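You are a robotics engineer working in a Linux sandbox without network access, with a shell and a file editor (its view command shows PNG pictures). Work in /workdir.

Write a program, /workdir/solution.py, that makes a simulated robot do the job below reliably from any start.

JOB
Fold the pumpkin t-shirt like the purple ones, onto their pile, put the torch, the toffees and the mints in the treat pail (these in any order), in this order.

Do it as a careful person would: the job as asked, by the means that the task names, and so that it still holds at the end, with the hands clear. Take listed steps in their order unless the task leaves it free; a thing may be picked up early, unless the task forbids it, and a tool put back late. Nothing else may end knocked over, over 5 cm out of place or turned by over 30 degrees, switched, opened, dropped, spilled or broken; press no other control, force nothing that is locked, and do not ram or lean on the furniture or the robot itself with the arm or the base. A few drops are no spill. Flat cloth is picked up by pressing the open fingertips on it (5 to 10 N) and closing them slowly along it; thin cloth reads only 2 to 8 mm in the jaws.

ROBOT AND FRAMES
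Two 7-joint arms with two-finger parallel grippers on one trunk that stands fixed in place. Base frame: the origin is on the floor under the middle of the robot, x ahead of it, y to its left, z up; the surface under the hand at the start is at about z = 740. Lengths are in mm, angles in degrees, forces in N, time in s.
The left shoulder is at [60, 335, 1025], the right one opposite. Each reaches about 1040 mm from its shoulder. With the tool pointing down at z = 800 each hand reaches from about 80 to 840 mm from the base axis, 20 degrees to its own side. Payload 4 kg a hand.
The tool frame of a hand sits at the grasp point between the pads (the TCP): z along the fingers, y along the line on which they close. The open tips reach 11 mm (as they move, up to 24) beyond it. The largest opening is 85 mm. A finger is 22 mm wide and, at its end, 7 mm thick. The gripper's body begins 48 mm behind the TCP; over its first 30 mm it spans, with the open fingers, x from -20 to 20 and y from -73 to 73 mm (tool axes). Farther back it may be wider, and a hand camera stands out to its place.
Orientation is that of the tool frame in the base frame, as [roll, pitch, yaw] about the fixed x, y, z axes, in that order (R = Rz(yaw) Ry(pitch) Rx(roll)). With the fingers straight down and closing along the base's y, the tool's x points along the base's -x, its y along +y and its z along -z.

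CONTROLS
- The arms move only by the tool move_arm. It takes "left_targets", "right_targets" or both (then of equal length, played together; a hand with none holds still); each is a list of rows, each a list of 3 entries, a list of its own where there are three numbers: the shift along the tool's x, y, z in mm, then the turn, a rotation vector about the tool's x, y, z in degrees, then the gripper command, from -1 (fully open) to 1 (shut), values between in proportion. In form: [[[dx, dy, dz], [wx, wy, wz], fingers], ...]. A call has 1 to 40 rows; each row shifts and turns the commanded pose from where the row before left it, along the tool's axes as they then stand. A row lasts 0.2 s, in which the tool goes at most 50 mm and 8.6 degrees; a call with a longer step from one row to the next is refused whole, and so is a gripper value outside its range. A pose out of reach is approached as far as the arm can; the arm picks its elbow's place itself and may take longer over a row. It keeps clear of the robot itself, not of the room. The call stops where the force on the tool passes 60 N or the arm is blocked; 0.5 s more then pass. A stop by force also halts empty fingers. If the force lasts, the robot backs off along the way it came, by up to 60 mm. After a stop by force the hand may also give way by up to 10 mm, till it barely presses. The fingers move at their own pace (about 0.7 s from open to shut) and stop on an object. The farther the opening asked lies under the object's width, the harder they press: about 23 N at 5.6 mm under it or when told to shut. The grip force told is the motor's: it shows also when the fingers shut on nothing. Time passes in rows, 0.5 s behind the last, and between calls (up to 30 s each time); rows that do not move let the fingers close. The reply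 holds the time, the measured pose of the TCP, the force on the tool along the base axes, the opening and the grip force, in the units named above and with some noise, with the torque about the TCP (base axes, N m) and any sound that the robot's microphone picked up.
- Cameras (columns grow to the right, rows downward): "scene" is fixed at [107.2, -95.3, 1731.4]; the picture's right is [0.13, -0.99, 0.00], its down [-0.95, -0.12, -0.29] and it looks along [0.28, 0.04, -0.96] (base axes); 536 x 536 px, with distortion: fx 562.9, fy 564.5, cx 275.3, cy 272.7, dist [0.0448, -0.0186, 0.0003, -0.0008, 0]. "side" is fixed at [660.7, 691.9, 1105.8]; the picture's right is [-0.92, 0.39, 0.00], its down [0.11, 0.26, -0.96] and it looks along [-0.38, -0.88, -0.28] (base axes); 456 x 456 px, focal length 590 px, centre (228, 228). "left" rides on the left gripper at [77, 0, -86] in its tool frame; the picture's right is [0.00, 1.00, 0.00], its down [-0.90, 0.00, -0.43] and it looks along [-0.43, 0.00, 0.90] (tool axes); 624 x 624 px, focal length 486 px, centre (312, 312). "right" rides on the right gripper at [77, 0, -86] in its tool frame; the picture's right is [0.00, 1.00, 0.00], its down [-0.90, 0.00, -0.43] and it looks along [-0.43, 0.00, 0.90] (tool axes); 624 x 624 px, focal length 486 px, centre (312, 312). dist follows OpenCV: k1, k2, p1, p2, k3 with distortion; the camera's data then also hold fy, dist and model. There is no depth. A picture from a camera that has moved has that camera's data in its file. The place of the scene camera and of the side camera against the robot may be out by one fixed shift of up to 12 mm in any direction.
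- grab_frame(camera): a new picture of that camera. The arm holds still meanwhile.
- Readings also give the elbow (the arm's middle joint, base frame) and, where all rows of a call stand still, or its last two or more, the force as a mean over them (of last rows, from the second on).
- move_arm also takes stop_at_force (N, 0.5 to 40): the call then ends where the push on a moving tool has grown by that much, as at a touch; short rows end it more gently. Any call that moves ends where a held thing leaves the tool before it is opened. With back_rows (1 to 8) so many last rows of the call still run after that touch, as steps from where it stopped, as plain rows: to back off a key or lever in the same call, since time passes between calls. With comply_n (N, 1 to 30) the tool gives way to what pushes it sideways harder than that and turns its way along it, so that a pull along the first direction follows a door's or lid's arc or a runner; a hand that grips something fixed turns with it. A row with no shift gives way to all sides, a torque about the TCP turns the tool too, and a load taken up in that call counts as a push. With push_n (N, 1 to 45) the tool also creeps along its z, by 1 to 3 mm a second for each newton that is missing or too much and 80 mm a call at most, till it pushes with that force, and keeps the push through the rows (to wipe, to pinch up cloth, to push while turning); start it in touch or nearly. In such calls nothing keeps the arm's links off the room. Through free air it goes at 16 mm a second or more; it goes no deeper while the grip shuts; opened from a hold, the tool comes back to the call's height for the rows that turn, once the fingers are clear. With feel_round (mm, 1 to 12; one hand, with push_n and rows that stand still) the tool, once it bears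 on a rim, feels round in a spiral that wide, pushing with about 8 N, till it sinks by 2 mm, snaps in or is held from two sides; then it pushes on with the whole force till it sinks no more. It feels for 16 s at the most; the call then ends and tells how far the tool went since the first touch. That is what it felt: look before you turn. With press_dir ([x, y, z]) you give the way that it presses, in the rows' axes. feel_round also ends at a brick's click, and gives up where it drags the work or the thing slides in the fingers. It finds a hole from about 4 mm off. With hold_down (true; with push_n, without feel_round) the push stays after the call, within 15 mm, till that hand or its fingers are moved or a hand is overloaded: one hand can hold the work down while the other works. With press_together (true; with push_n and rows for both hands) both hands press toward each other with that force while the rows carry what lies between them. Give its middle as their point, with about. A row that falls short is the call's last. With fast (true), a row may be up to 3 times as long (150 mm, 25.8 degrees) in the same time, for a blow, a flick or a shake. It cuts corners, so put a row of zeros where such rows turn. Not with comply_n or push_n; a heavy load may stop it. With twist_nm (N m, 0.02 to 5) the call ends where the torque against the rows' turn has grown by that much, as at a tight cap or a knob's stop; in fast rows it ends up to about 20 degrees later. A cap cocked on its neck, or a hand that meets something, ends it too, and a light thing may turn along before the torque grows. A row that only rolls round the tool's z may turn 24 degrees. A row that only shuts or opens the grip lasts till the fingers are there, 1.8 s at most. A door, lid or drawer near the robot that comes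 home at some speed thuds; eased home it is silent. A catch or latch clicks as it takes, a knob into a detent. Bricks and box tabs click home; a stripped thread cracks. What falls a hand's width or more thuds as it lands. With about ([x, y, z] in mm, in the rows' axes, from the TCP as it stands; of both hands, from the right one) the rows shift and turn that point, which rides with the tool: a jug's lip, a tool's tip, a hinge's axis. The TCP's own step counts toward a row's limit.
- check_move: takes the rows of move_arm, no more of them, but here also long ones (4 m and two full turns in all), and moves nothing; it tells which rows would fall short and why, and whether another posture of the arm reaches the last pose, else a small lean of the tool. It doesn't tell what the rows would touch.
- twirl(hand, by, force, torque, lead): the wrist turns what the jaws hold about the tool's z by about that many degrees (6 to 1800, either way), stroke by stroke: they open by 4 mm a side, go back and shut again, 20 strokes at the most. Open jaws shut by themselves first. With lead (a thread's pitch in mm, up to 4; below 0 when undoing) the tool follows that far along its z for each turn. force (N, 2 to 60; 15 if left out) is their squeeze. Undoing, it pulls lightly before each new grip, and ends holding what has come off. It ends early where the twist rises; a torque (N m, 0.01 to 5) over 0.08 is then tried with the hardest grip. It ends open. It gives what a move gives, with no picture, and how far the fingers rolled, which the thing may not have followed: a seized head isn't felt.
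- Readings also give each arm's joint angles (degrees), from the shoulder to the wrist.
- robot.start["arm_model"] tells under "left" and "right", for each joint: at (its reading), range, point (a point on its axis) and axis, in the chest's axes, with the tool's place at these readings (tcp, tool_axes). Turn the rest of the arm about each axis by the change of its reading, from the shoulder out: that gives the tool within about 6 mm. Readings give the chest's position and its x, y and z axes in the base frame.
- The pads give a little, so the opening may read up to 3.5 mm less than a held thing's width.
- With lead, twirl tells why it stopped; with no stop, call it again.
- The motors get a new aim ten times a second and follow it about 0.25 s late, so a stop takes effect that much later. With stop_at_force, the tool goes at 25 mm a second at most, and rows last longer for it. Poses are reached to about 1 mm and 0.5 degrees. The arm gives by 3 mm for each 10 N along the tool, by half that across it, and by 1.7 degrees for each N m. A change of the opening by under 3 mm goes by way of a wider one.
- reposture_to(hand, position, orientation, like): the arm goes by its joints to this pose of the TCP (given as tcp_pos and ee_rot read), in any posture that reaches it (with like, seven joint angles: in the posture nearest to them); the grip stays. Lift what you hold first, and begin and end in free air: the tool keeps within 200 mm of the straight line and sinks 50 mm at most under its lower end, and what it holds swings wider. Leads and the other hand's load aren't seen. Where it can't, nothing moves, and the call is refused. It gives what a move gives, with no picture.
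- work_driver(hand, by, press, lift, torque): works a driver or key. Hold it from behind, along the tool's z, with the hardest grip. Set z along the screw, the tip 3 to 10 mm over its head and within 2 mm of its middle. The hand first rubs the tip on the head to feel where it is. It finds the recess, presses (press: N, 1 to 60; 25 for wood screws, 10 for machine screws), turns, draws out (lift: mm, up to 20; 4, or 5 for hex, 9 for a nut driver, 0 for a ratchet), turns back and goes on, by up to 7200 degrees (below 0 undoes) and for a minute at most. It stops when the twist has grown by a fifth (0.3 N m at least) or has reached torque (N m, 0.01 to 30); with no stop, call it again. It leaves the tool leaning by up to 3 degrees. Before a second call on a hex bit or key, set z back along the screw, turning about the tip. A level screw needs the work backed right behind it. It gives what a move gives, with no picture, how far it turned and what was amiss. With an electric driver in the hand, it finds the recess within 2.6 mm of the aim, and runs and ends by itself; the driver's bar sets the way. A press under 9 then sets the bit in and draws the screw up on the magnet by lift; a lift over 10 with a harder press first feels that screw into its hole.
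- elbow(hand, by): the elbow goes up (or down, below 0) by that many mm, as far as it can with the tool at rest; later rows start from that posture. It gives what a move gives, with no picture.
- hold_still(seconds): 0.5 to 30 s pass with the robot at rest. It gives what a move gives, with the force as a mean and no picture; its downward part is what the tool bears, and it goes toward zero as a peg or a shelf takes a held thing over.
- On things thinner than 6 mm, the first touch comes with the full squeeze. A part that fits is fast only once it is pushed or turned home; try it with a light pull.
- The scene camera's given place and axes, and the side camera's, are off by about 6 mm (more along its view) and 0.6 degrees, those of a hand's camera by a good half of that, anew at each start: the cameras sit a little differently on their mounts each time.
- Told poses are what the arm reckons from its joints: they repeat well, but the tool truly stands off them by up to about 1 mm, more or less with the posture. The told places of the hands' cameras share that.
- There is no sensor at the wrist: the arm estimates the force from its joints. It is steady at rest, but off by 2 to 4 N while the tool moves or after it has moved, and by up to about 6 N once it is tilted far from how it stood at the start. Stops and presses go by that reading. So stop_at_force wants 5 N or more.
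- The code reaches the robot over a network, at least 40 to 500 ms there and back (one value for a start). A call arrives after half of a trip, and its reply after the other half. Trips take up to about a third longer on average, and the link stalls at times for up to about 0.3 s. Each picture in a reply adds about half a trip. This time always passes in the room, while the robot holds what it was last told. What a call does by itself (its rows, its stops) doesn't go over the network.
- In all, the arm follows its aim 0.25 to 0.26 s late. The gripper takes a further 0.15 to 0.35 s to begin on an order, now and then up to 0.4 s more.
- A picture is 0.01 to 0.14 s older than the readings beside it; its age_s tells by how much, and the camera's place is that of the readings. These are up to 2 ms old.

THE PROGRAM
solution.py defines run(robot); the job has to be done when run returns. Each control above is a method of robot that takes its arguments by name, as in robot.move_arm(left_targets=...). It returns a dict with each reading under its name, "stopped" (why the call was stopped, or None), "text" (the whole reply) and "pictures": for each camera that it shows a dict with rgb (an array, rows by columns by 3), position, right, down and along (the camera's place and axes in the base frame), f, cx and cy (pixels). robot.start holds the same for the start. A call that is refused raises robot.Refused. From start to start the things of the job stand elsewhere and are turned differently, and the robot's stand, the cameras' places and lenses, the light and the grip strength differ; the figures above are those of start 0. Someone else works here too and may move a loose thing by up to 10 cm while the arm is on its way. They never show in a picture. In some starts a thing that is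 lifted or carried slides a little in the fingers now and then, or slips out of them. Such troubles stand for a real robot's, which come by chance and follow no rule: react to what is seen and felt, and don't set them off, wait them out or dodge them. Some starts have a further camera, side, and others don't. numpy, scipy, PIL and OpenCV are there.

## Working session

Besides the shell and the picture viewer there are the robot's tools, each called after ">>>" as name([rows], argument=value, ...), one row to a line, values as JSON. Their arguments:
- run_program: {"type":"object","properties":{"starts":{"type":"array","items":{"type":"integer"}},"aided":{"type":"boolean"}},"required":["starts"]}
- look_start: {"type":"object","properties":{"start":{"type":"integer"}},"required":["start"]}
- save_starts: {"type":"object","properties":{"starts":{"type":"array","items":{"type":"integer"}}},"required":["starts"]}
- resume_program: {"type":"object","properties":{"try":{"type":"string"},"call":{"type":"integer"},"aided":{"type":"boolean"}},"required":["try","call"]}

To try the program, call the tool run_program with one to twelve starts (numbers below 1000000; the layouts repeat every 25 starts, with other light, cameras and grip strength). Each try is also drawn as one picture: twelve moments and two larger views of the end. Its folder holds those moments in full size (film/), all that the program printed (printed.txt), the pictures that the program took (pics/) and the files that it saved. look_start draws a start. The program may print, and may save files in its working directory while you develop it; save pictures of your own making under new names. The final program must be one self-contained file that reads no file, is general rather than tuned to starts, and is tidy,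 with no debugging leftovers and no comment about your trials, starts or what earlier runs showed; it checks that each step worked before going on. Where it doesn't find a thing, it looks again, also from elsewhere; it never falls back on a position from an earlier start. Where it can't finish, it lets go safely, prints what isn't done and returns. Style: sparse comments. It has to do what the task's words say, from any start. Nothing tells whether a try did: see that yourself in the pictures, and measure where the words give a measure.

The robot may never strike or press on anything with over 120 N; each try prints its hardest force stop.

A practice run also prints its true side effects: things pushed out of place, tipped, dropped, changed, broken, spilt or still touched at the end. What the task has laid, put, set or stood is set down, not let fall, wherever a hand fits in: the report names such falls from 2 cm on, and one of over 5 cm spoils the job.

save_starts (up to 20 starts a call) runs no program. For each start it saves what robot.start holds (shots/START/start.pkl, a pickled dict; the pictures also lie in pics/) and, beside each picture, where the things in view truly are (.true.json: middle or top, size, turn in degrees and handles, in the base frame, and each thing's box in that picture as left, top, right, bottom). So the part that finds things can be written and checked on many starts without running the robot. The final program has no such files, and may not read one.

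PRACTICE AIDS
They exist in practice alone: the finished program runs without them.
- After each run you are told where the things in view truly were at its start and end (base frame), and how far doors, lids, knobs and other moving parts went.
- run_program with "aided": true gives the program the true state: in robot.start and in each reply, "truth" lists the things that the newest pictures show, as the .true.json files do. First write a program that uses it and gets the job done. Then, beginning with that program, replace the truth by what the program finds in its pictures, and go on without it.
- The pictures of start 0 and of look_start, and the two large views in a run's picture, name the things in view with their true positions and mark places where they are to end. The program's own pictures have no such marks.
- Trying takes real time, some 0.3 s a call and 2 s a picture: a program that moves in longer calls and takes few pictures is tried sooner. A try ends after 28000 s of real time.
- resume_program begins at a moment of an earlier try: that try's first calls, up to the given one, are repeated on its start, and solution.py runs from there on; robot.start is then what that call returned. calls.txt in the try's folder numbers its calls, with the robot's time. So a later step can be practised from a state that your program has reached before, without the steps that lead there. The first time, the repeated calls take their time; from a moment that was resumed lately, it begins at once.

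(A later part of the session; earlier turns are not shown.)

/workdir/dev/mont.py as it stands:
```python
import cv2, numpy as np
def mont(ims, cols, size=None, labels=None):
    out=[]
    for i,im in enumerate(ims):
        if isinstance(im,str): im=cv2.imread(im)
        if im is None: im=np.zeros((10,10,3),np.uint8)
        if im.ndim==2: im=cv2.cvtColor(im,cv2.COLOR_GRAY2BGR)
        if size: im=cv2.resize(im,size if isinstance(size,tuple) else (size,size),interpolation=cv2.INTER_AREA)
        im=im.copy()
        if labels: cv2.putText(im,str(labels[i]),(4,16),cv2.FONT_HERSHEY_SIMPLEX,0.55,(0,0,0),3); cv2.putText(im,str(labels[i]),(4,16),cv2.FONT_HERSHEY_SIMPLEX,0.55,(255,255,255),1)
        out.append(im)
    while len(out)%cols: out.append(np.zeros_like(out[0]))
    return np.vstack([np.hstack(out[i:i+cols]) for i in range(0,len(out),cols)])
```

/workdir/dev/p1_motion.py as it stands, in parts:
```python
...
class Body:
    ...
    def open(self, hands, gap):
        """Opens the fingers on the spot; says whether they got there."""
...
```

View /workdir/viz/m.png

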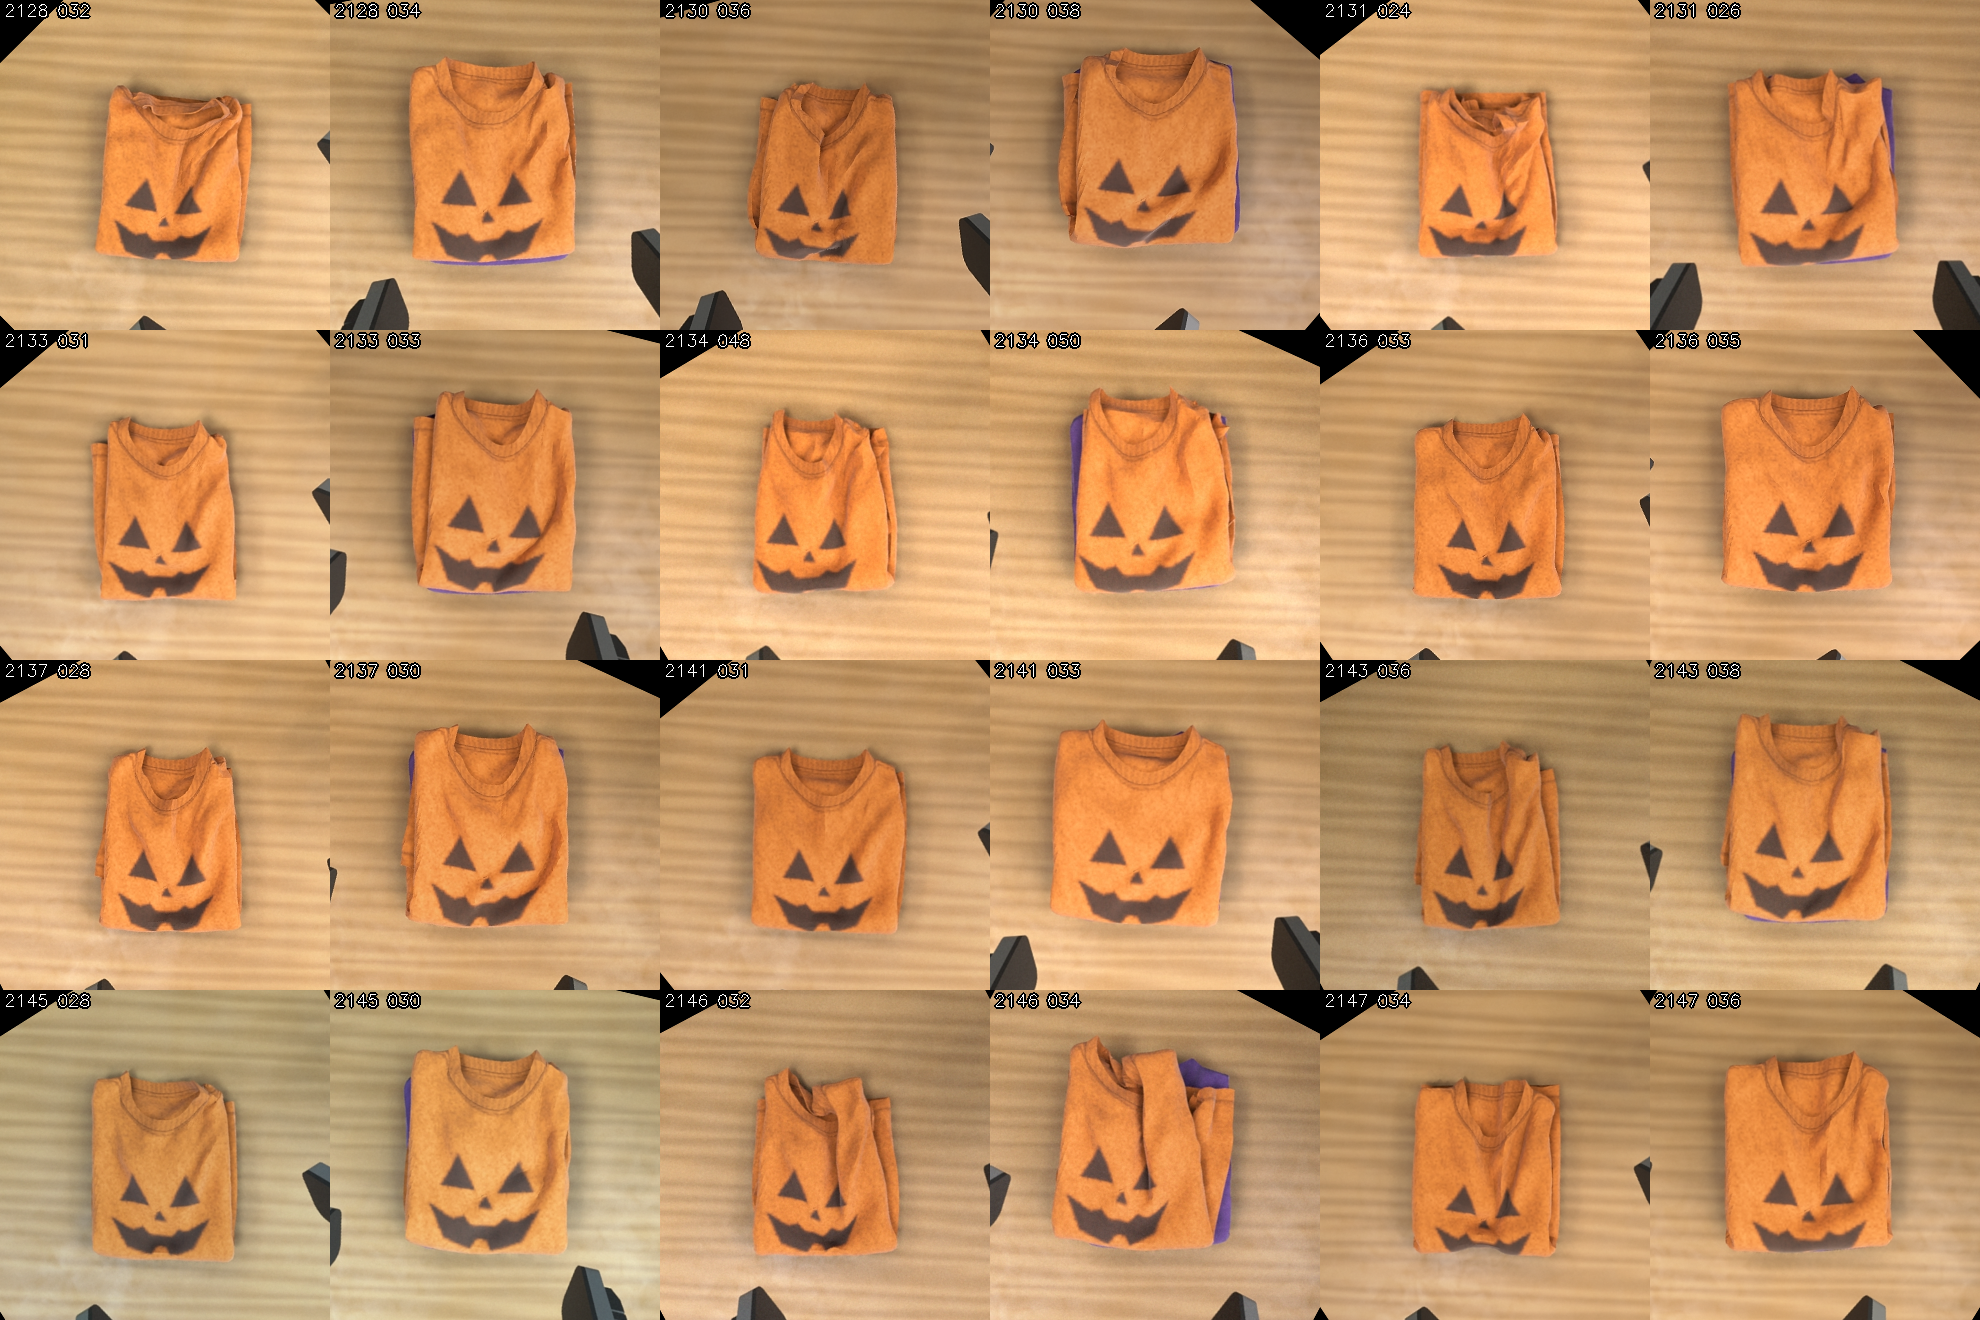

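```bash
cd /workdir; cat dev/p4_shirt.py
```

```text
# ---------------------------------------------------------------- the shirt's outline

# A flat shirt: how far its top edge lies behind the collar's peaks, by distance from its middle.
TOP_EDGE = ([0, 25, 42, 52, 68, 90, 130], [13, 11, 4, -1, 13, 24, 41])
FLAT_AREA, FLAT_LENGTH = 149000.0, 447.0
FOLDED = vec(229, 189)
CLOTH, PILE_TOP = TABLE + 2.0, TABLE + PILE_HEIGHT
# The height of the hand that draws the folded shirt, by the way it has still to go.
ALONG_TABLE = ([0, 15], [12, 22])
ONTO_PILE = ([0, 15, 55, 110, 200, 300], [55, 67, 102, 122, 122, 22])
Packet = namedtuple("Packet", "frame size cloth")


def cuff_of(outline):
    """A frame on the heap's clearest cuff, a straight stretch between two sharp corners."""
    found = []
    for angle in range(0, 360, 2):
        frame = Frame(outline[0], angle)
        o = frame.local(outline)
        edge, band = (o[o[:, 1] < o[:, 1].min() + depth, 0] for depth in (8, 24))
        length = 2 * len(np.unique(edge // 2))
        found.append((min(length, 90) - 2 * (np.ptp(band) - length), Frame(frame.world(edge.min(), o[:, 1].min() + 2), angle)))
    return max(found, key=lambda f: f[0])[1]


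def edge_at(o, across, toward):
    """The outline's point at this second coordinate, on the edge that faces `toward`."""
    return furthest(o[abs(o[:, 1] - across) < 2.5], toward)


def side_between(o, first, last, side):
    """How far the outline reaches to this side between two first coordinates."""
    return furthest(o[(o[:, 0] > first) & (o[:, 0] < last)], side * 90)[1]


def collar_of(outline):
    """A frame at the collar of a shirt laid out away from the robot, with its first axis toward the hem."""
    frame = Frame(outline.mean(0), 0.0)
    for _ in range(3):
        o = frame.local(outline)
        along = o[:, 0].max() - np.arange(50, 155, 5)
        slope, offset = np.polyfit(along, [side_between(o, s - 2, s + 2, 1) + side_between(o, s - 2, s + 2, -1) for s in along], 1) / 2
        frame = Frame(frame.world(0, offset), np.clip(frame.angle + math.degrees(math.atan(slope)), -35, 35))
    o = frame.local(outline)
    peaks = np.array([furthest(o, 180 + side * 13) for side in (1, -1)])
    plain = 55 < norm(peaks[0] - peaks[1]) < 125 and abs(peaks[:, 1].mean()) < 50
    collar = peaks.mean(0) if plain else vec(o[:, 0].min(), 0)
    hem = np.mean([furthest(o, side * 45) for side in (1, -1)], 0)
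    return Frame(frame.world(collar), frame.angle + heading(hem - collar))


def hem_corners(o):
    return [furthest(o, side * 48) for side in (1, -1)]


def unevenness(frame, cloth):
    """How much the shirt's outline differs from that of one that lies flat and face down."""
    o = frame.local(cloth.outline)
    across = np.arange(-120, 121, 4)
    top = np.array([o[abs(o[:, 1] - t) < 2, 0].min(initial=200.0) for t in across]) - np.interp(abs(across), *TOP_EDGE)
    shoulders = np.std(top - np.polyfit(across, top, 1)[0] * across)
    sleeves = min(o[:, 1].max(), -o[:, 1].min())
    flaws = [(FLAT_AREA - cloth.area) / 1000, 2 * (shoulders - 4), (200 - sleeves) / 3, (FLAT_LENGTH - 7 - o[:, 0].max()) / 2,
             (290 - norm(np.subtract(*hem_corners(o)))) / 2, (cloth.printed - 150) / 10]
    return sum(max(flaw, 0.0) for flaw in flaws)


def packet_of(cloth):
    middle, _, angle = cv2.minAreaRect(cloth.outline.astype(np.float32))
    frame = Frame(vec(middle), wrap(angle, 90))
    return Packet(frame, np.ptp(frame.local(cloth.outline), axis=0), cloth)


# ---------------------------------------------------------------- folding

def pinch_pose(hand, point, yaw, tilt=0.0, z=CLOTH):
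    """A pose that puts both fingertips on the point: it leans only across the closing line."""
    for turn in (0, 12, -12, 24, -24, 36, -36):
        try:
            return within_reach(hand, pose(vec(point, z), yaw + turn, unit(yaw + turn) * tilt), yaw + turn, 55.0)
        except Failed:
            continue
    raise Failed(f"the {hand} hand cannot reach the shirt")


class Shirt:
    """Spreads the shirt face down with its collar at `area`, folds it and draws it onto the pile."""

    def __init__(self, room, area):
        self.room, self.body = room, room.body
        self.x, self.y = area

    def look(self, z=CLOTH):
        """Looks down on the work area with both hands' cameras."""
        body, centre, cloth = self.body, vec(self.x + 220, self.y), None
        body.rise(HANDS, OVERHEAD)
        for height in (480, 540, 560):
            body.travel({h: look_pose(h, centre + (0, SIDE[h] * 110), height, -SIDE[h] * 90) for h in HANDS})
            cloth = cloth_in([body.picture(h) for h in HANDS], centre, z)
            if cloth and (abs(cloth.outline - centre) < (0.58 * height, 330)).all():
                break
            if cloth:
                centre = (cloth.outline.min(0) + cloth.outline.max(0)) / 2
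        if not cloth:
            raise Failed("the shirt is not in view")
        return cloth

    def look_at(self, place, z):
        self.room.use("right")
        self.body.rise(["right"], OVERHEAD)
        self.body.travel({"right": look_pose("right", place, 430, above=5)})
        return cloth_in([self.body.picture("right")], place, z, 260)

    def pinch(self, at, middle, opening, in_turn=False, tries=4):
        """Presses the open fingertips on the cloth and shuts them along it; an empty hand tries again nearer the middle."""
        body = self.body
        hover = {h: within_reach(h, p.but(tip=vec(p.tip[:2], OVERHEAD), gap=opening)) for h, p in at.items()}
        if in_turn:
            for hand, p in hover.items():
                body.travel({hand: p})
                body.keep_elbow_out(hand)
        else:
            body.travel(hover)
        empty = list(at)
        for again in range(tries):
            wide = opening + 4 * again
            spots = {h: at[h].but(gap=wide).moved(3.5 * again * unit(heading(middle - at[h].tip[:2])), 0) for h in empty}

            def pressed(gap):
                corners = {h: 7 * unit(norm(p.lean))[1] + 4 * (1 - unit(norm(p.lean))[0]) for h, p in spots.items()}
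                return {h: p.but(gap=gap).moved(0, 0, corners[h] - 4.6 - again + tip_reach(gap) - TIP) for h, p in spots.items()}
            over, near = ({h: p.moved(0, 0, z) for h, p in spots.items()} for z in (30 if again else 60, 8))
            if body.move(over, near, {**pressed(wide), "rows": 2}, pressed(0.0), pressed(0.0)):
                empty = [h for h in empty if not 1.75 < body.gap(h) < 25.0]
            if not empty:
                return True
            body.move({h: body.aim[h].moved(0, 0, 10) for h in empty})
            body.open(empty, wide)
        self.release(list(at), opening)
        return False

    def release(self, hands, gap, back=0.0):
        body = self.body
        body.open(hands, gap)
        away = {h: body.aim[h].but(tip=body.aim[h].tip - back * body.aim[h].axis()) for h in hands}
        body.move(away, {h: within_reach(h, p.moved(0, 0, 80)) for h, p in away.items()})

    def heap_grips(self):
        """Finds the heap, and the tips of the two sleeves that stick out of it."""
        room = self.room
        for _ in range(4):
            cloth = self.look_at(room.heap, CLOTH + 1) if room.heap is not None else None
            if not cloth:
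                room.survey()
                continue
            before, room.heap = room.heap, (cloth.outline.min(0) + cloth.outline.max(0)) / 2
            if norm(room.heap - before) < 60:
                break
        else:
            raise Failed("the shirt cannot be found")
        cuff = cuff_of(cloth.outline)
        inward = cuff.angle + 90
        grips = [(cuff.world(21, 14), inward, 20.0, CLOTH + 0.5),
                 (furthest(cloth.outline, inward + 5) + 7 * unit(inward + 135), inward + 45, 0.0, CLOTH)]
        grips.sort(key=lambda grip: grip[0] @ unit(115))
        return {h: pinch_pose(h, point, wrap(yaw, 180), tilt, z) for h, (point, yaw, tilt, z) in zip(("right", "left"), grips)}

    def lay(self, half, yaw, *stations):
        """Carries the hanging shirt through stations (ahead of the collar's place, height, lean), and lets go."""
        def both(ahead, z, lean):
            return {h: within_reach(h, pose((self.x + ahead, self.y + SIDE[h] * half, TABLE + z), -SIDE[h] * yaw,
                                            (lean, -SIDE[h] * yaw / 6)), 0) for h in HANDS}
        lifted = {h: within_reach(h, self.body.aim[h].moved(0, 0, 80)) for h in HANDS}
        self.body.move(lifted, *(both(*station) for station in stations[:2]))
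        self.body.move(*(both(*station) for station in stations[2:]))
        self.release(HANDS, 30.0)

    def lay_by_sleeves(self, at, middle, half):
        """Hangs the shirt from its sleeves, and draws it out over the table with the hem trailing."""
        if not self.pinch(at, middle, 40.0, in_turn=True):
            return False
        self.lay(half, 0, (125, 420, 30), (-20, 420, 20), (-10, 380, 20), (370, 80, 20), (390, 10, 10))
        return True

    def lay_by_hem(self, frame, outline):
        """Hangs the shirt from the corners of its hem, and turns it over while it lays it out."""
        o = frame.local(outline)
        spots = [frame.world(edge_at(o, corner[1] - side * 12, 0) - (7, 0)) for side, corner in zip((1, -1), hem_corners(o))]
        at = {h: pinch_pose(h, p, -SIDE[h] * 85, 12.0, CLOTH + 0.5) for h, p in zip(HANDS, spots[::-1])}
        if not self.pinch(at, outline.mean(0), 35.0):
            return False
        half = max(norm(self.body.aim["left"].tip - self.body.aim["right"].tip) / 2 + 10, 100.0)
        self.lay(half, 85, (100, 465, 20), (-100, 465, 20), (-60, 390, 20), (60, 350, 20), (375, 65, 5), (436, 12, 0))
        return True

    def spread(self):
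        """Hangs the shirt by its sleeves and by its hem in turn, until it lies flat and face down."""
        if not any(self.lay_by_sleeves(self.heap_grips(), self.room.heap, 205.0) for _ in range(3)):
            raise Failed("the shirt cannot be picked up")
        self.room.heap, sleeve_hangs = None, 1
        for turn in range(16):
            cloth = self.look()
            middle = cloth.outline.mean(0)
            frame = Frame(vec(cloth.outline[:, 0].max(), middle[1]), 180.0) if sleeve_hangs else collar_of(cloth.outline)
            o = frame.local(cloth.outline)
            if sleeve_hangs:
                hem = np.subtract(*hem_corners(o))
                if sleeve_hangs > 1 or 270 < norm(hem) < 335 and abs(hem[0]) < 110 and o[:, 0].max() > 280:
                    if self.lay_by_hem(frame, cloth.outline):
                        sleeve_hangs = 0
                    continue
            elif unevenness(frame, cloth) < 6.0 + 1.5 * turn:
                return frame, cloth.outline
            cuffs = [frame.world(furthest(o[o[:, 0] < 200], side * 105) + (3, -side * 6)) for side in (1, -1)]
            at = {h: pinch_pose(h, p, wrap(frame.angle, 180)) for h, p in zip(HANDS, sorted(cuffs, key=lambda p: -p[1]))}
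            if self.lay_by_sleeves(at, middle, np.clip(norm(np.subtract(*cuffs)) / 2 - 5, 100, 215)):
                sleeve_hangs += 1
        raise Failed("the shirt does not come to lie flat")

    def fold_side(self, frame, outline, side, hem_edge, top_edge):
        """One hand takes the hem's corner and the other the sleeve; both swing over the crease."""
        o = frame.local(outline)
        corner = edge_at(o, furthest(o, side * 45)[1] - side * 19, 0) - (5, 0)
        cuff = furthest(o[o[:, 0] < 200], side * 112) - (0, side * 4)
        crossed = side * frame.world(corner)[1] > 60
        far, near = HANDS[::side if crossed else -side]
        across = frame.angle - SIDE[near] * 90
        # For each hand: its spot, its yaw, its first lean and its last.
        parts = {far: (corner, frame.angle, 15.0, 30 * unit(frame.angle + side * 90)),
                 near: (cuff, across, 25.0 * crossed, 45 * unit(across))}
        at = {h: pinch_pose(h, frame.world(spot), yaw, tilt) for h, (spot, yaw, tilt, _) in parts.items() if side * spot[1] > 108}
        if len(at) == 1:
            self.room.use(*at)
        if not at or not self.pinch(at, outline.mean(0), 30.0, in_turn=True):
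            return
        # A turned-up cuff unrolls from a thin pinch, and stays rolled in a thick one.
        turned_up = side * side_between(o, 150, 170, side) < 197
        sleeve = np.interp(self.body.gap(near), (2.1, 3.2), (194, 145)) if turned_up else 167
        ends = {far: 2 * hem_edge + 6 - side * corner[1], near: 2 * top_edge - min(sleeve, side * cuff[1] + 10)}
        legs = []
        for angle in range(30, 181, 30):
            legs.append({})
            for hand, p in at.items():
                (along, start), _, _, lean = parts[hand]
                flap = (side * start - 4 - min(ends[hand], 66)) / 2
                c, s = flap * unit(angle)
                tip = vec(frame.world(along, start - side * (4 + flap - c)), CLOTH + 2 + 0.6 * s + 14 * min(angle / 90, 1))
                legs[-1][hand] = within_reach(hand, p.but(tip=tip, lean=p.lean + (lean - p.lean) * angle / 180))
        self.body.move(*legs, step=30.0)
        self.release(list(at), 28.0, back=25.0)

    def fold_half(self, frame, outline, depth):
        """Swings the shoulders over onto the hem, and leaves the lower half a little proud on the right."""
        o = frame.local(outline)
        end = np.median([edge_at(o, t, 0)[0] for t in range(-60, 61, 20)])
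        first = o[:, 0].min()
        top, hem = ([side_between(o, *part, SIDE[h]) for h in HANDS] for part in ((first + 30, first + 80), (end - 80, end - 20)))
        shift, crease = np.mean(hem) - np.mean(top), (first + end) / 2 - 5
        shift += np.clip(hem[1] - top[1] + 4 - shift, 0, 10)
        half = np.clip(np.ptp(top) / 2 - 20, 56, 64)
        spots = {h: edge_at(o, np.mean(top) + SIDE[h] * half, 180) + (depth, 0) for h in HANDS}
        at = {h: pinch_pose(h, frame.world(p), frame.angle - SIDE[h] * 100, 27.0, CLOTH + 2.5) for h, p in spots.items()}
        if not self.pinch(at, outline.mean(0), 24.0 + 1.5 * depth, tries=1):
            return
        legs = []
        for angle in (20, 45, 70, 95, 120, 145, 165, 180):
            legs.append({})
            for hand, (along, across) in spots.items():
                c, s = (crease - along) * unit(angle)
                tip = vec(frame.world(crease - c, across + (shift + SIDE[hand] * 3) * angle / 180),
                          CLOTH + 4 + 0.75 * s + 16 * min(angle / 90, 1))
                legs[-1][hand] = within_reach(hand, at[hand].but(tip=tip), frame.angle)
        self.body.move(*legs, step=40.0)
        self.release(HANDS, 26.0, back=25.0)

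    def fold(self):
        """Folds both sides in and the top half over; returns where the folded shirt lies."""
        frame, outline = self.spread()
        edges = (93.0, 84.0)
        for side in (-1, 1):
            for _ in range(3):
                self.fold_side(frame, outline, side, *edges)
                outline = self.look(CLOTH + 2).outline
                o = frame.local(outline)
                if max(side * o[:, 1]) < 125:
                    break
            edges = np.clip([171 + side_between(o, 340, 420, side), 168 + side_between(o, 60, 140, side)], 73, 94)
        if np.ptp(o[:, 1]) > 240:
            raise Failed("the sides of the shirt do not stay folded in")
        for depth in (14, 16, 13, 18, 15, 12):
            self.fold_half(frame, outline, depth)
            outline = self.look(CLOTH + 3).outline
            if np.ptp(frame.local(outline)[:, 0]) < 330:
                return outline.mean(0)
        raise Failed("the shirt does not stay folded in half")

    def holds_both_halves(self, held, outward):
        """Lifts the gripped edge a little, and looks whether the lower half has stayed on the table."""
        self.body.move({"right": within_reach("right", held.moved(-25 * unit(outward), 45))}, step=20.0)
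        pic = self.body.picture("right")
        below = [vec(Frame(held.tip[:2], outward).world(*p), CLOTH + 2) for p in itertools.product((2, -1, -4), (-6, 0, 6))]
        u, v = np.clip(project(pic, below), 0, len(pic["rgb"]) - 1).astype(int).T
        return colours(pic)["shirt"][v, u].mean() < 0.3

    def tow(self, packet, goal, edge, level, heights, scoop, opening=46.0, check=False):
        """Draws the folded shirt to the goal by one edge; to scoop, one fingertip pins it while the other closes in."""
        body, hand = self.body, "right"
        here, there = (Frame(f.origin, f.angle + edge) for f in (packet.frame, goal))
        rim = edge_at(here.local(packet.cloth.outline), 0, 0)[0]
        way = azimuth(hand, there.origin)
        yaw = way + wrap(here.angle + 90 - way, 180)
        last = within_reach(hand, pose(vec(there.world(rim, 0), level + 30), yaw), yaw)
        at = pinch_pose(hand, here.world(rim + 14 - opening / 2, 0), yaw, last.lean @ unit(yaw), level)
        at = at.moved(0, 0, 6 * unit(norm(at.lean))[1]).but(lean=at.lean - 10 * unit(here.angle))

        def closed(gap):
            return at.opened(gap).moved(scoop * (gap - opening) / 2 * unit(here.angle), 0.09 * gap - 2 if scoop else 3)
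        start, legs = closed(9).but(gap=0.0), []
        end = there.world(here.local(start.tip[:2]) + (9 * scoop, 0))
        finish, span = start.but(tip=vec(end, level), yaw=start.yaw + there.angle - here.angle), norm(end - start.tip[:2])
        for rest in [max(span - 15, span / 2)] + [r for r in heights[0][::-1] if r < max(span - 20, 1)]:
            p = start.toward(finish, 1 - rest / span)
            legs.append({hand: within_reach(hand, p.but(tip=vec(p.tip[:2], TABLE + np.interp(rest, *heights))))})
        body.travel({hand: within_reach(hand, at.but(tip=vec(at.tip[:2], OVERHEAD), gap=opening))})
        body.move(*({hand: closed(opening).moved(0, 0, z), "rows": 2} for z in (30, 0)),
                  *({hand: closed(gap)} for gap in np.arange(opening - 8, 11, -8)), {hand: start, "rows": 3})
        held = 2.0 < body.gap(hand) < 30.0
        if held and check and not self.holds_both_halves(start, here.angle):
            held = False
            body.move({hand: start.moved(-4 * unit(here.angle), 12)}, step=20.0)
        if held:
            body.move(*legs, step=20.0)
        body.move({hand: body.aim[hand].but(gap=30.0).moved(10 * scoop * unit(there.angle), 0), "rows": 2})
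        self.release([hand], 30.0, back=25.0)
        return held

    def packet_near(self, place, level):
        for _ in range(4):
            cloth = self.look_at(place, level + 10)
            if not cloth:
                self.room.survey()
                place, self.room.heap = place if self.room.heap is None else self.room.heap, None
            elif norm(cloth.outline.mean(0) - place) < 70:
                return packet_of(cloth)
            else:
                place = cloth.outline.mean(0)
        raise Failed("the folded shirt cannot be found")

    def pile_up(self, place):
        """Draws the folded shirt in line with the pile, then sideways onto it; says whether it lies neatly there."""
        misses = 0
        for _ in range(8):
            pile = self.room.locate("pile", "right")
            goal, packet = Frame(pile.place, wrap(pile.turn, 180)), self.packet_near(place, TABLE)
            line = goal._replace(angle=round(goal.angle, -1))
            ahead, aside = line.local(packet.frame.origin)
            opening = min(46.0 + 16 * misses, 78.0)
            if aside > 300 and not -25 < ahead < 45:
                place = line.world(10, aside)
                misses += not self.tow(packet, line._replace(origin=place), 180 * (ahead > 0), TABLE, ALONG_TABLE, ahead < 0, opening)
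                continue
            misses += not self.tow(packet, goal, -90, TABLE, ONTO_PILE, True, opening, check=misses < 3)
            place = self.body.aim["right"].tip[:2] + (0, 80)
            if norm(place - goal.origin) < 190:
                return self.square_up(place, goal)
        raise Failed("the shirt does not get onto the pile")

    def square_up(self, place, goal):
        """Corrects the folded shirt's place on the pile, whose top may have slid a little with it."""
        for again in range(3):
            packet = self.packet_near(place, PILE_TOP)
            slid = np.percentile(goal.local(packet.cloth.purple)[:, 1], 1) + 92 if len(packet.cloth.purple) > 400 else 0.0
            aim = Frame(goal.world(2, 0.7 * np.clip(slid, -25, 0)), goal.angle)
            o, off, place = aim.local(packet.cloth.outline), aim.local(packet.frame.origin), aim.origin
            edges, size = abs(vec(o.max(0) - FOLDED / 2, o.min(0) + FOLDED / 2)).max(), abs(packet.size - FOLDED).max()
            if edges < 21 or abs(off).max() < 9 or size > 60 or again == 2:
                break
            try:
                self.tow(packet, aim, round(heading(-off) / 90) * 90, PILE_TOP + 7, ONTO_PILE, scoop=True)
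            except Failed:
                break
        return max(edges, size) <= 25
```

```bash
cd /workdir; ls runs | tail -14; cat runs/030_start2146/log.txt | grep -v '^#' | tail -60; ls runs/030_start2146 runs/030_start2146/pics | head -150
```

```text
029_start2118
029_start2119
030_start2128
030_start2130
030_start2131
030_start2133
030_start2134
030_start2136
030_start2137
030_start2141
030_start2143
030_start2145
030_start2146
030_start2147
   find torch [632.8 240.2] 1 0 2
   find torch [636.2 241.4] 5 0 2
   find mints [505.6 103.2] 82 0 2
   find mints [505.7 104.6] 82 0 2
   find toffees [479.4 -46.1] 2 0 2
   find toffees [478.7 -45.1] 3 0 2
   find pail [676.   70.3] 0 0 2
   find pail [676.1  70.4] 0 0 2
   find pail [676.  71.] -1 0 2
   find pail [681.1 369.7] 0 0 2
SHIRT u5.3 A144 [460. -13.] a1.8 L-2..447 W199,-248 [[153, 193, 167, 152, 153, 158], [-153, -246, -223, -165, -164, -165]]
  REFUSED reposture_to it found no way there; nothing moved
SHIRT one [73. 79.] [460. -13.] a1.8 L3..454 W200,-100 [[143, 195, 168, 150, 148, 147], [-82, -87, -91, -97, -98, -99]]
SHIRT sides [460. -13.] a1.8 L4..454 W77,-97 [[70, 75, 76, 76, 72, 70], [-81, -86, -92, -97, -96, -95]]
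   find pile [ 648.2 -636. ] 0 0 2
SHIRT packet [816. -20.] a1.0 232x181 f0.87 purple 0 None
   find pile [ 647.9 -635.6] 0 0 2
SHIRT packet [652. -21.] a0.0 230x181 f0.86 purple 0 None
SHIRT both True Frame(origin=array([ 652.2, -107.3]), angle=-90.0) 2.0
SHIRT packet [9. 9.] a-6.2 230x191 f0.85 purple 1905 -84.0
SHIRT neat True Frame(origin=array([ 647.9, -635.6]), angle=np.float64(-0.3282428702084559))
   find pail [681.4 369.7] 1 0 2
   find pail [681.5 369.7] 0 0 2
   find pail [675.5  72.8] 0 0 2
   find toffees [823.1 316.4] -2 0 2
   find toffees [823.  316.6] 2 0 2
   rim [675.5  72.8] [675.   73.2]
   find pail [675.5  72.8] 0 0 2
   find mints [480.8 400.7] 85 0 2
   find mints [480.  401.4] 84 0 2
   rim [675.5  72.8] [674.8  72.8]
   find pail [675.8  73.6] 0 0 2
   find torch [524.1 310.7] 0 0 2
   find torch [527.8 312. ] 2 0 2
   rim [675.8  73.6] [675.4  72.9]
   find pail [675.2  72.6] 0 0 2
runs/030_start2146:
calls.txt
film
film.png
log.txt
pics
printed.txt
solution.py
v001_left.pkl
v002_right.pkl
v003_left.pkl
v004_right.pkl
v005_scene.pkl
v006_left.pkl
v007_left.pkl
v008_left.pkl
v009_left.pkl
v010_left.pkl
v011_left.pkl
v012_left.pkl
v013_left.pkl
v014_left.pkl
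v015_left.pkl
v016_right.pkl
v017_left.pkl
v018_right.pkl
v019_left.pkl
v020_right.pkl
v021_left.pkl
v022_right.pkl
v023_left.pkl
v024_right.pkl
v025_left.pkl
v026_right.pkl
v027_left.pkl
v028_right.pkl
v029_right.pkl
v030_right.pkl
v031_right.pkl
v032_right.pkl
v033_right.pkl
v034_right.pkl
v035_left.pkl
v036_left.pkl
v037_left.pkl
v038_left.pkl
v039_left.pkl
v040_left.pkl
v041_left.pkl
v042_left.pkl
v043_left.pkl
v044_left.pkl
v045_left.pkl
v046_left.pkl
v047_left.pkl
v048_left.pkl
v049_left.pkl

runs/030_start2146/pics:
000_left.json
000_left.png
000_right.json
000_right.png
000_scene.json
000_scene.png
000_side.json
000_side.png
005_left.json
005_left.png
006_right.json
006_right.png
009_left.json
009_left.png
010_right.json
010_right.png
011_scene.json
011_scene.png
015_left.json
015_left.png
017_left.json
017_left.png
030_left.json
030_left.png
032_left.json
032_left.png
045_left.json
045_left.png
047_left.json
047_left.png
060_left.json
060_left.png
062_left.json
062_left.png
065_left.json
065_left.png
076_left.json
076_left.png
081_right.json
081_right.png
099_left.json
099_left.png
100_right.json
100_right.png
111_left.json
111_left.png
112_right.json
112_right.png
125_left.json
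125_left.png
126_right.json
126_right.png
139_left.json
139_left.png
140_right.json
140_right.png
149_left.json
149_left.png
150_right.json
150_right.png
152_left.json
152_left.png
153_right.json
153_right.png
157_right.json
157_right.png
159_right.json
159_right.png
169_right.json
169_right.png
172_right.json
172_right.png
176_right.json
176_right.png
184_right.json
184_right.png
188_left.json
188_left.png
191_left.json
191_left.png
200_left.json
200_left.png
203_left.json
203_left.png
205_left.json
205_left.png
211_left.json
211_left.png
219_left.json
219_left.png
221_left.json
```

```bash
cd /workdir; python3 - <<'E'
from PIL import Image
r='runs/030_start2146/pics/'
names=['125_left','126_right','139_left','140_right','149_left','150_right','152_left','153_right','159_right']
import os
ims=[Image.open(r+n+'.png').convert('RGB') for n in names if os.path.exists(r+n+'.png')]
W=Image.new('RGB',(624*3,624*3))
for i,im in enumerate(ims): W.paste(im,((i%3)*624,(i//3)*624))
W.save('viz/m.png')
E
grep -n '#1[45][0-9] ' runs/030_start2146/log.txt | cut -c1-260; cat dev/t_blg.py; cat dev/cl.py
```

```text
157:#140 pic 32 right look_at<packet_near<pile_up
159:#141 [289.2 1247s] travel<tow<pile_up r:[653,-101,910] y0 l[0,10] F[-0.6,0.7,1.1] g46.2 j[-1,54,-46,55,28,77,-33] 
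160:#142 [298.0 1368s] tow<pile_up r:[656,-84,744] y0 l[0,10] F[-1.4,-0.4,8.5] g4.4 j[0,65,-41,64,33,58,-37] 
161:#143 [300.5 1403s] holds_both_halves<tow<pile_up r:[654,-58,784] y0 l[0,10] F[1.5,1.3,1.5] g2.0 j[3,64,-42,60,32,63,-38] 
162:#144 pic 33 right holds_both_halves<tow<pile_up
164:#145 [309.2 1512s] tow<pile_up r:[651,-706,794] y-0 l[4,7] F[0.3,2.3,0.2] g2.0 j[-45,74,-46,29,35,84,25] 
165:#146 [310.7 1528s] tow<pile_up r:[651,-716,794] y-0 l[4,7] F[1.2,0.2,0.0] g29.9 j[-45,75,-46,25,35,86,27] 
166:#147 [312.0 1529s] open<release<tow r:[651,-716,794] y-0 l[4,7] F[0.6,0.0,-0.1] g29.9 j[-45,75,-46,25,35,86,27] 
167:#148 [313.2 1532s] release<tow<pile_up r:[649,-719,898] y-0 l[9,5] F[-1.8,0.7,-0.5] g29.9 j[-47,65,-46,29,33,88,26] 
168:#149 [314.1 1533s] rise<look_at<packet_near r:[649,-719,909] y-0 l[9,5] F[-0.1,0.0,-1.4] g29.9 j[-46,65,-46,27,33,89,26] 
169:#150 [316.0 1535s] travel<look_at<packet_near r:[594,-611,1036] y-27 l[23,-12] F[0.3,-0.4,-0.1] g84.7 j[-57,28,-46,82,30,54,-21] 
170:#151 pic 34 right look_at<packet_near<square_up
173:#152 [317.9 1539s] travel<use<locate r:[447,-642,1164] y0 l[29,0] F[0.7,1.5,2.0] g84.7 j[-103,24,-77,76,9,72,32] 
174:#153 [324.0 1547s] settle<travel<locate<shift_pail l:[599,366,987] y3 l[25,2] F[0.5,0.1,-2.4] g85.3 j[-45,27,-60,99,40,46,-33] 
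175:#154 [324.8 1548s] travel<locate<shift_pail l:[599,365,988] y3 l[26,2] F[-1.2,1.0,-1.0] g85.3 j[-46,27,-60,100,40,46,-32] 
176:#155 pic 35 left locate<shift_pail<ready_pail
178:#156 [327.1 1552s] travel<still_there<shift_pail l:[695,441,923] y-11 l[-1,-6] F[-0.2,0.4,0.7] g85.3 j[-26,61,-53,38,39,94,7] 
179:#157 pic 36 left still_there<shift_pail<ready_pail
181:#158 [328.9 1557s] shift_pail<ready_pail l:[695,441,858] y-11 l[-1,-5] F[-2.2,-2.2,-0.2] g40.5 j[-28,64,-54,46,42,86,4] 
182:#159 [331.3 1560s] shift_pail<ready_pail l:[696,440,812] y-11 l[-1,-5] F[-0.8,0.7,0.8] g40.5 j[-29,67,-52,49,42,80,3] 
import sys; RUN=sys.argv[1]; KS=eval(sys.argv[2]); sys.argv=['x']; exec(open('/workdir/dev/cl.py').read().split("if __name__")[0])
rows=[]
for k in KS:
    L=looks(f'/workdir/runs/{RUN}_start{k}'); two=[l for l in L if len(l[1])==2]
    n,ps,c,z,h=two[-2]; o=cloth_in(ps,c,744).outline; rows.append((f'{k} sides',ortho(ps[:1],vec(o[:,0].min()+120,o[:,1].mean()),748,135,400)))
    n,ps,c,z,h=two[-1]; o=cloth_in(ps,c,744).outline; rows.append((f'{k} half',ortho(ps[:1],o.mean(0),748,135,400)))
    n,ps,c,z,h=L[-1]; o=cloth_in(ps,c,792).outline; rows.append((f'{k} pile',ortho(ps[:1],o.mean(0),792,135,400)))
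cv2.imwrite('/workdir/viz/m2.png',mont([c[1] for c in rows],6,330,[c[0] for c in rows]))
"""montage of the shirt looks: cl.py RUN size starts [columns]"""
import sys,os,glob,pickle; sys.path.insert(0,'/workdir/dev')
exec(''.join(open(f'/workdir/dev/{n}.py').read() for n in ('p0_head','p1_motion','p2_vision')))
from mont import mont
def ortho(pics,c,z,half,size):
    k=np.linspace(half,-half,size); y,x=np.meshgrid(c[1]+k,c[0]+k); g=np.stack([x,y,np.full_like(x,z)],-1)
    L=[cv2.remap(p['rgb'],project(p,g).astype(np.float32),None,cv2.INTER_LINEAR) for p in pics]
    return np.where((y>c[1])[...,None],L[0],L[-1])[...,::-1]
def axis(p,z): return on_level(p,[(312,312-486*math.tan(math.radians(9 if z<760 else 5)))],740)[0]
def looks(r):
    ds=[(os.path.basename(f)[1:4],pickle.load(open(f,'rb'))) for f in sorted(glob.glob(r+'/v*pkl'))]
    out=[]
    for i,(n,d) in enumerate(ds):
        w=d['who']
        if w.startswith('look_at') and 'unfurl' not in w: out.append((n,[d['pic']],axis(d['pic'],795),795,180))
        elif w.split('<')[0]=='look' and i+1<len(ds) and ds[i+1][1]['who']==w and d['pic']['position'][1]>ds[i+1][1]['pic']['position'][1]:
            ps=[d['pic'],ds[i+1][1]['pic']]; out.append((n,ps,(axis(ps[0],742)+axis(ps[1],742))/2,743,270))
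    return out
if __name__=='__main__':
    run,size=sys.argv[1],int(sys.argv[2]); sel=eval(sys.argv[3]) if len(sys.argv)>3 and sys.argv[3]!='all' else None
    pick=eval(sys.argv[4]) if len(sys.argv)>4 else None; per=int(sys.argv[5]) if len(sys.argv)>5 else 1
    rows=[]
    for r in sorted(glob.glob(f'/workdir/runs/{run}_*'),key=lambda r:int(r.split('start')[-1])):
        k=int(r.split('start')[-1])
        if sel and k not in sel: continue
        L=looks(r)
        if pick: L=[L[i] for i in pick if -len(L)<=i<len(L)]
        rows.append([(f'{k} {n}',ortho(ps,c,z,h,size)) for n,ps,c,z,h in L])
    w=max(map(len,rows)); cells=[c for r in rows for c in r+[('',np.zeros((9,9,3),np.uint8))]*(w-len(r))]
    cv2.imwrite('/workdir/viz/m.png',mont([c[1] for c in cells],w*per,size,[c[0] for c in cells]))
```

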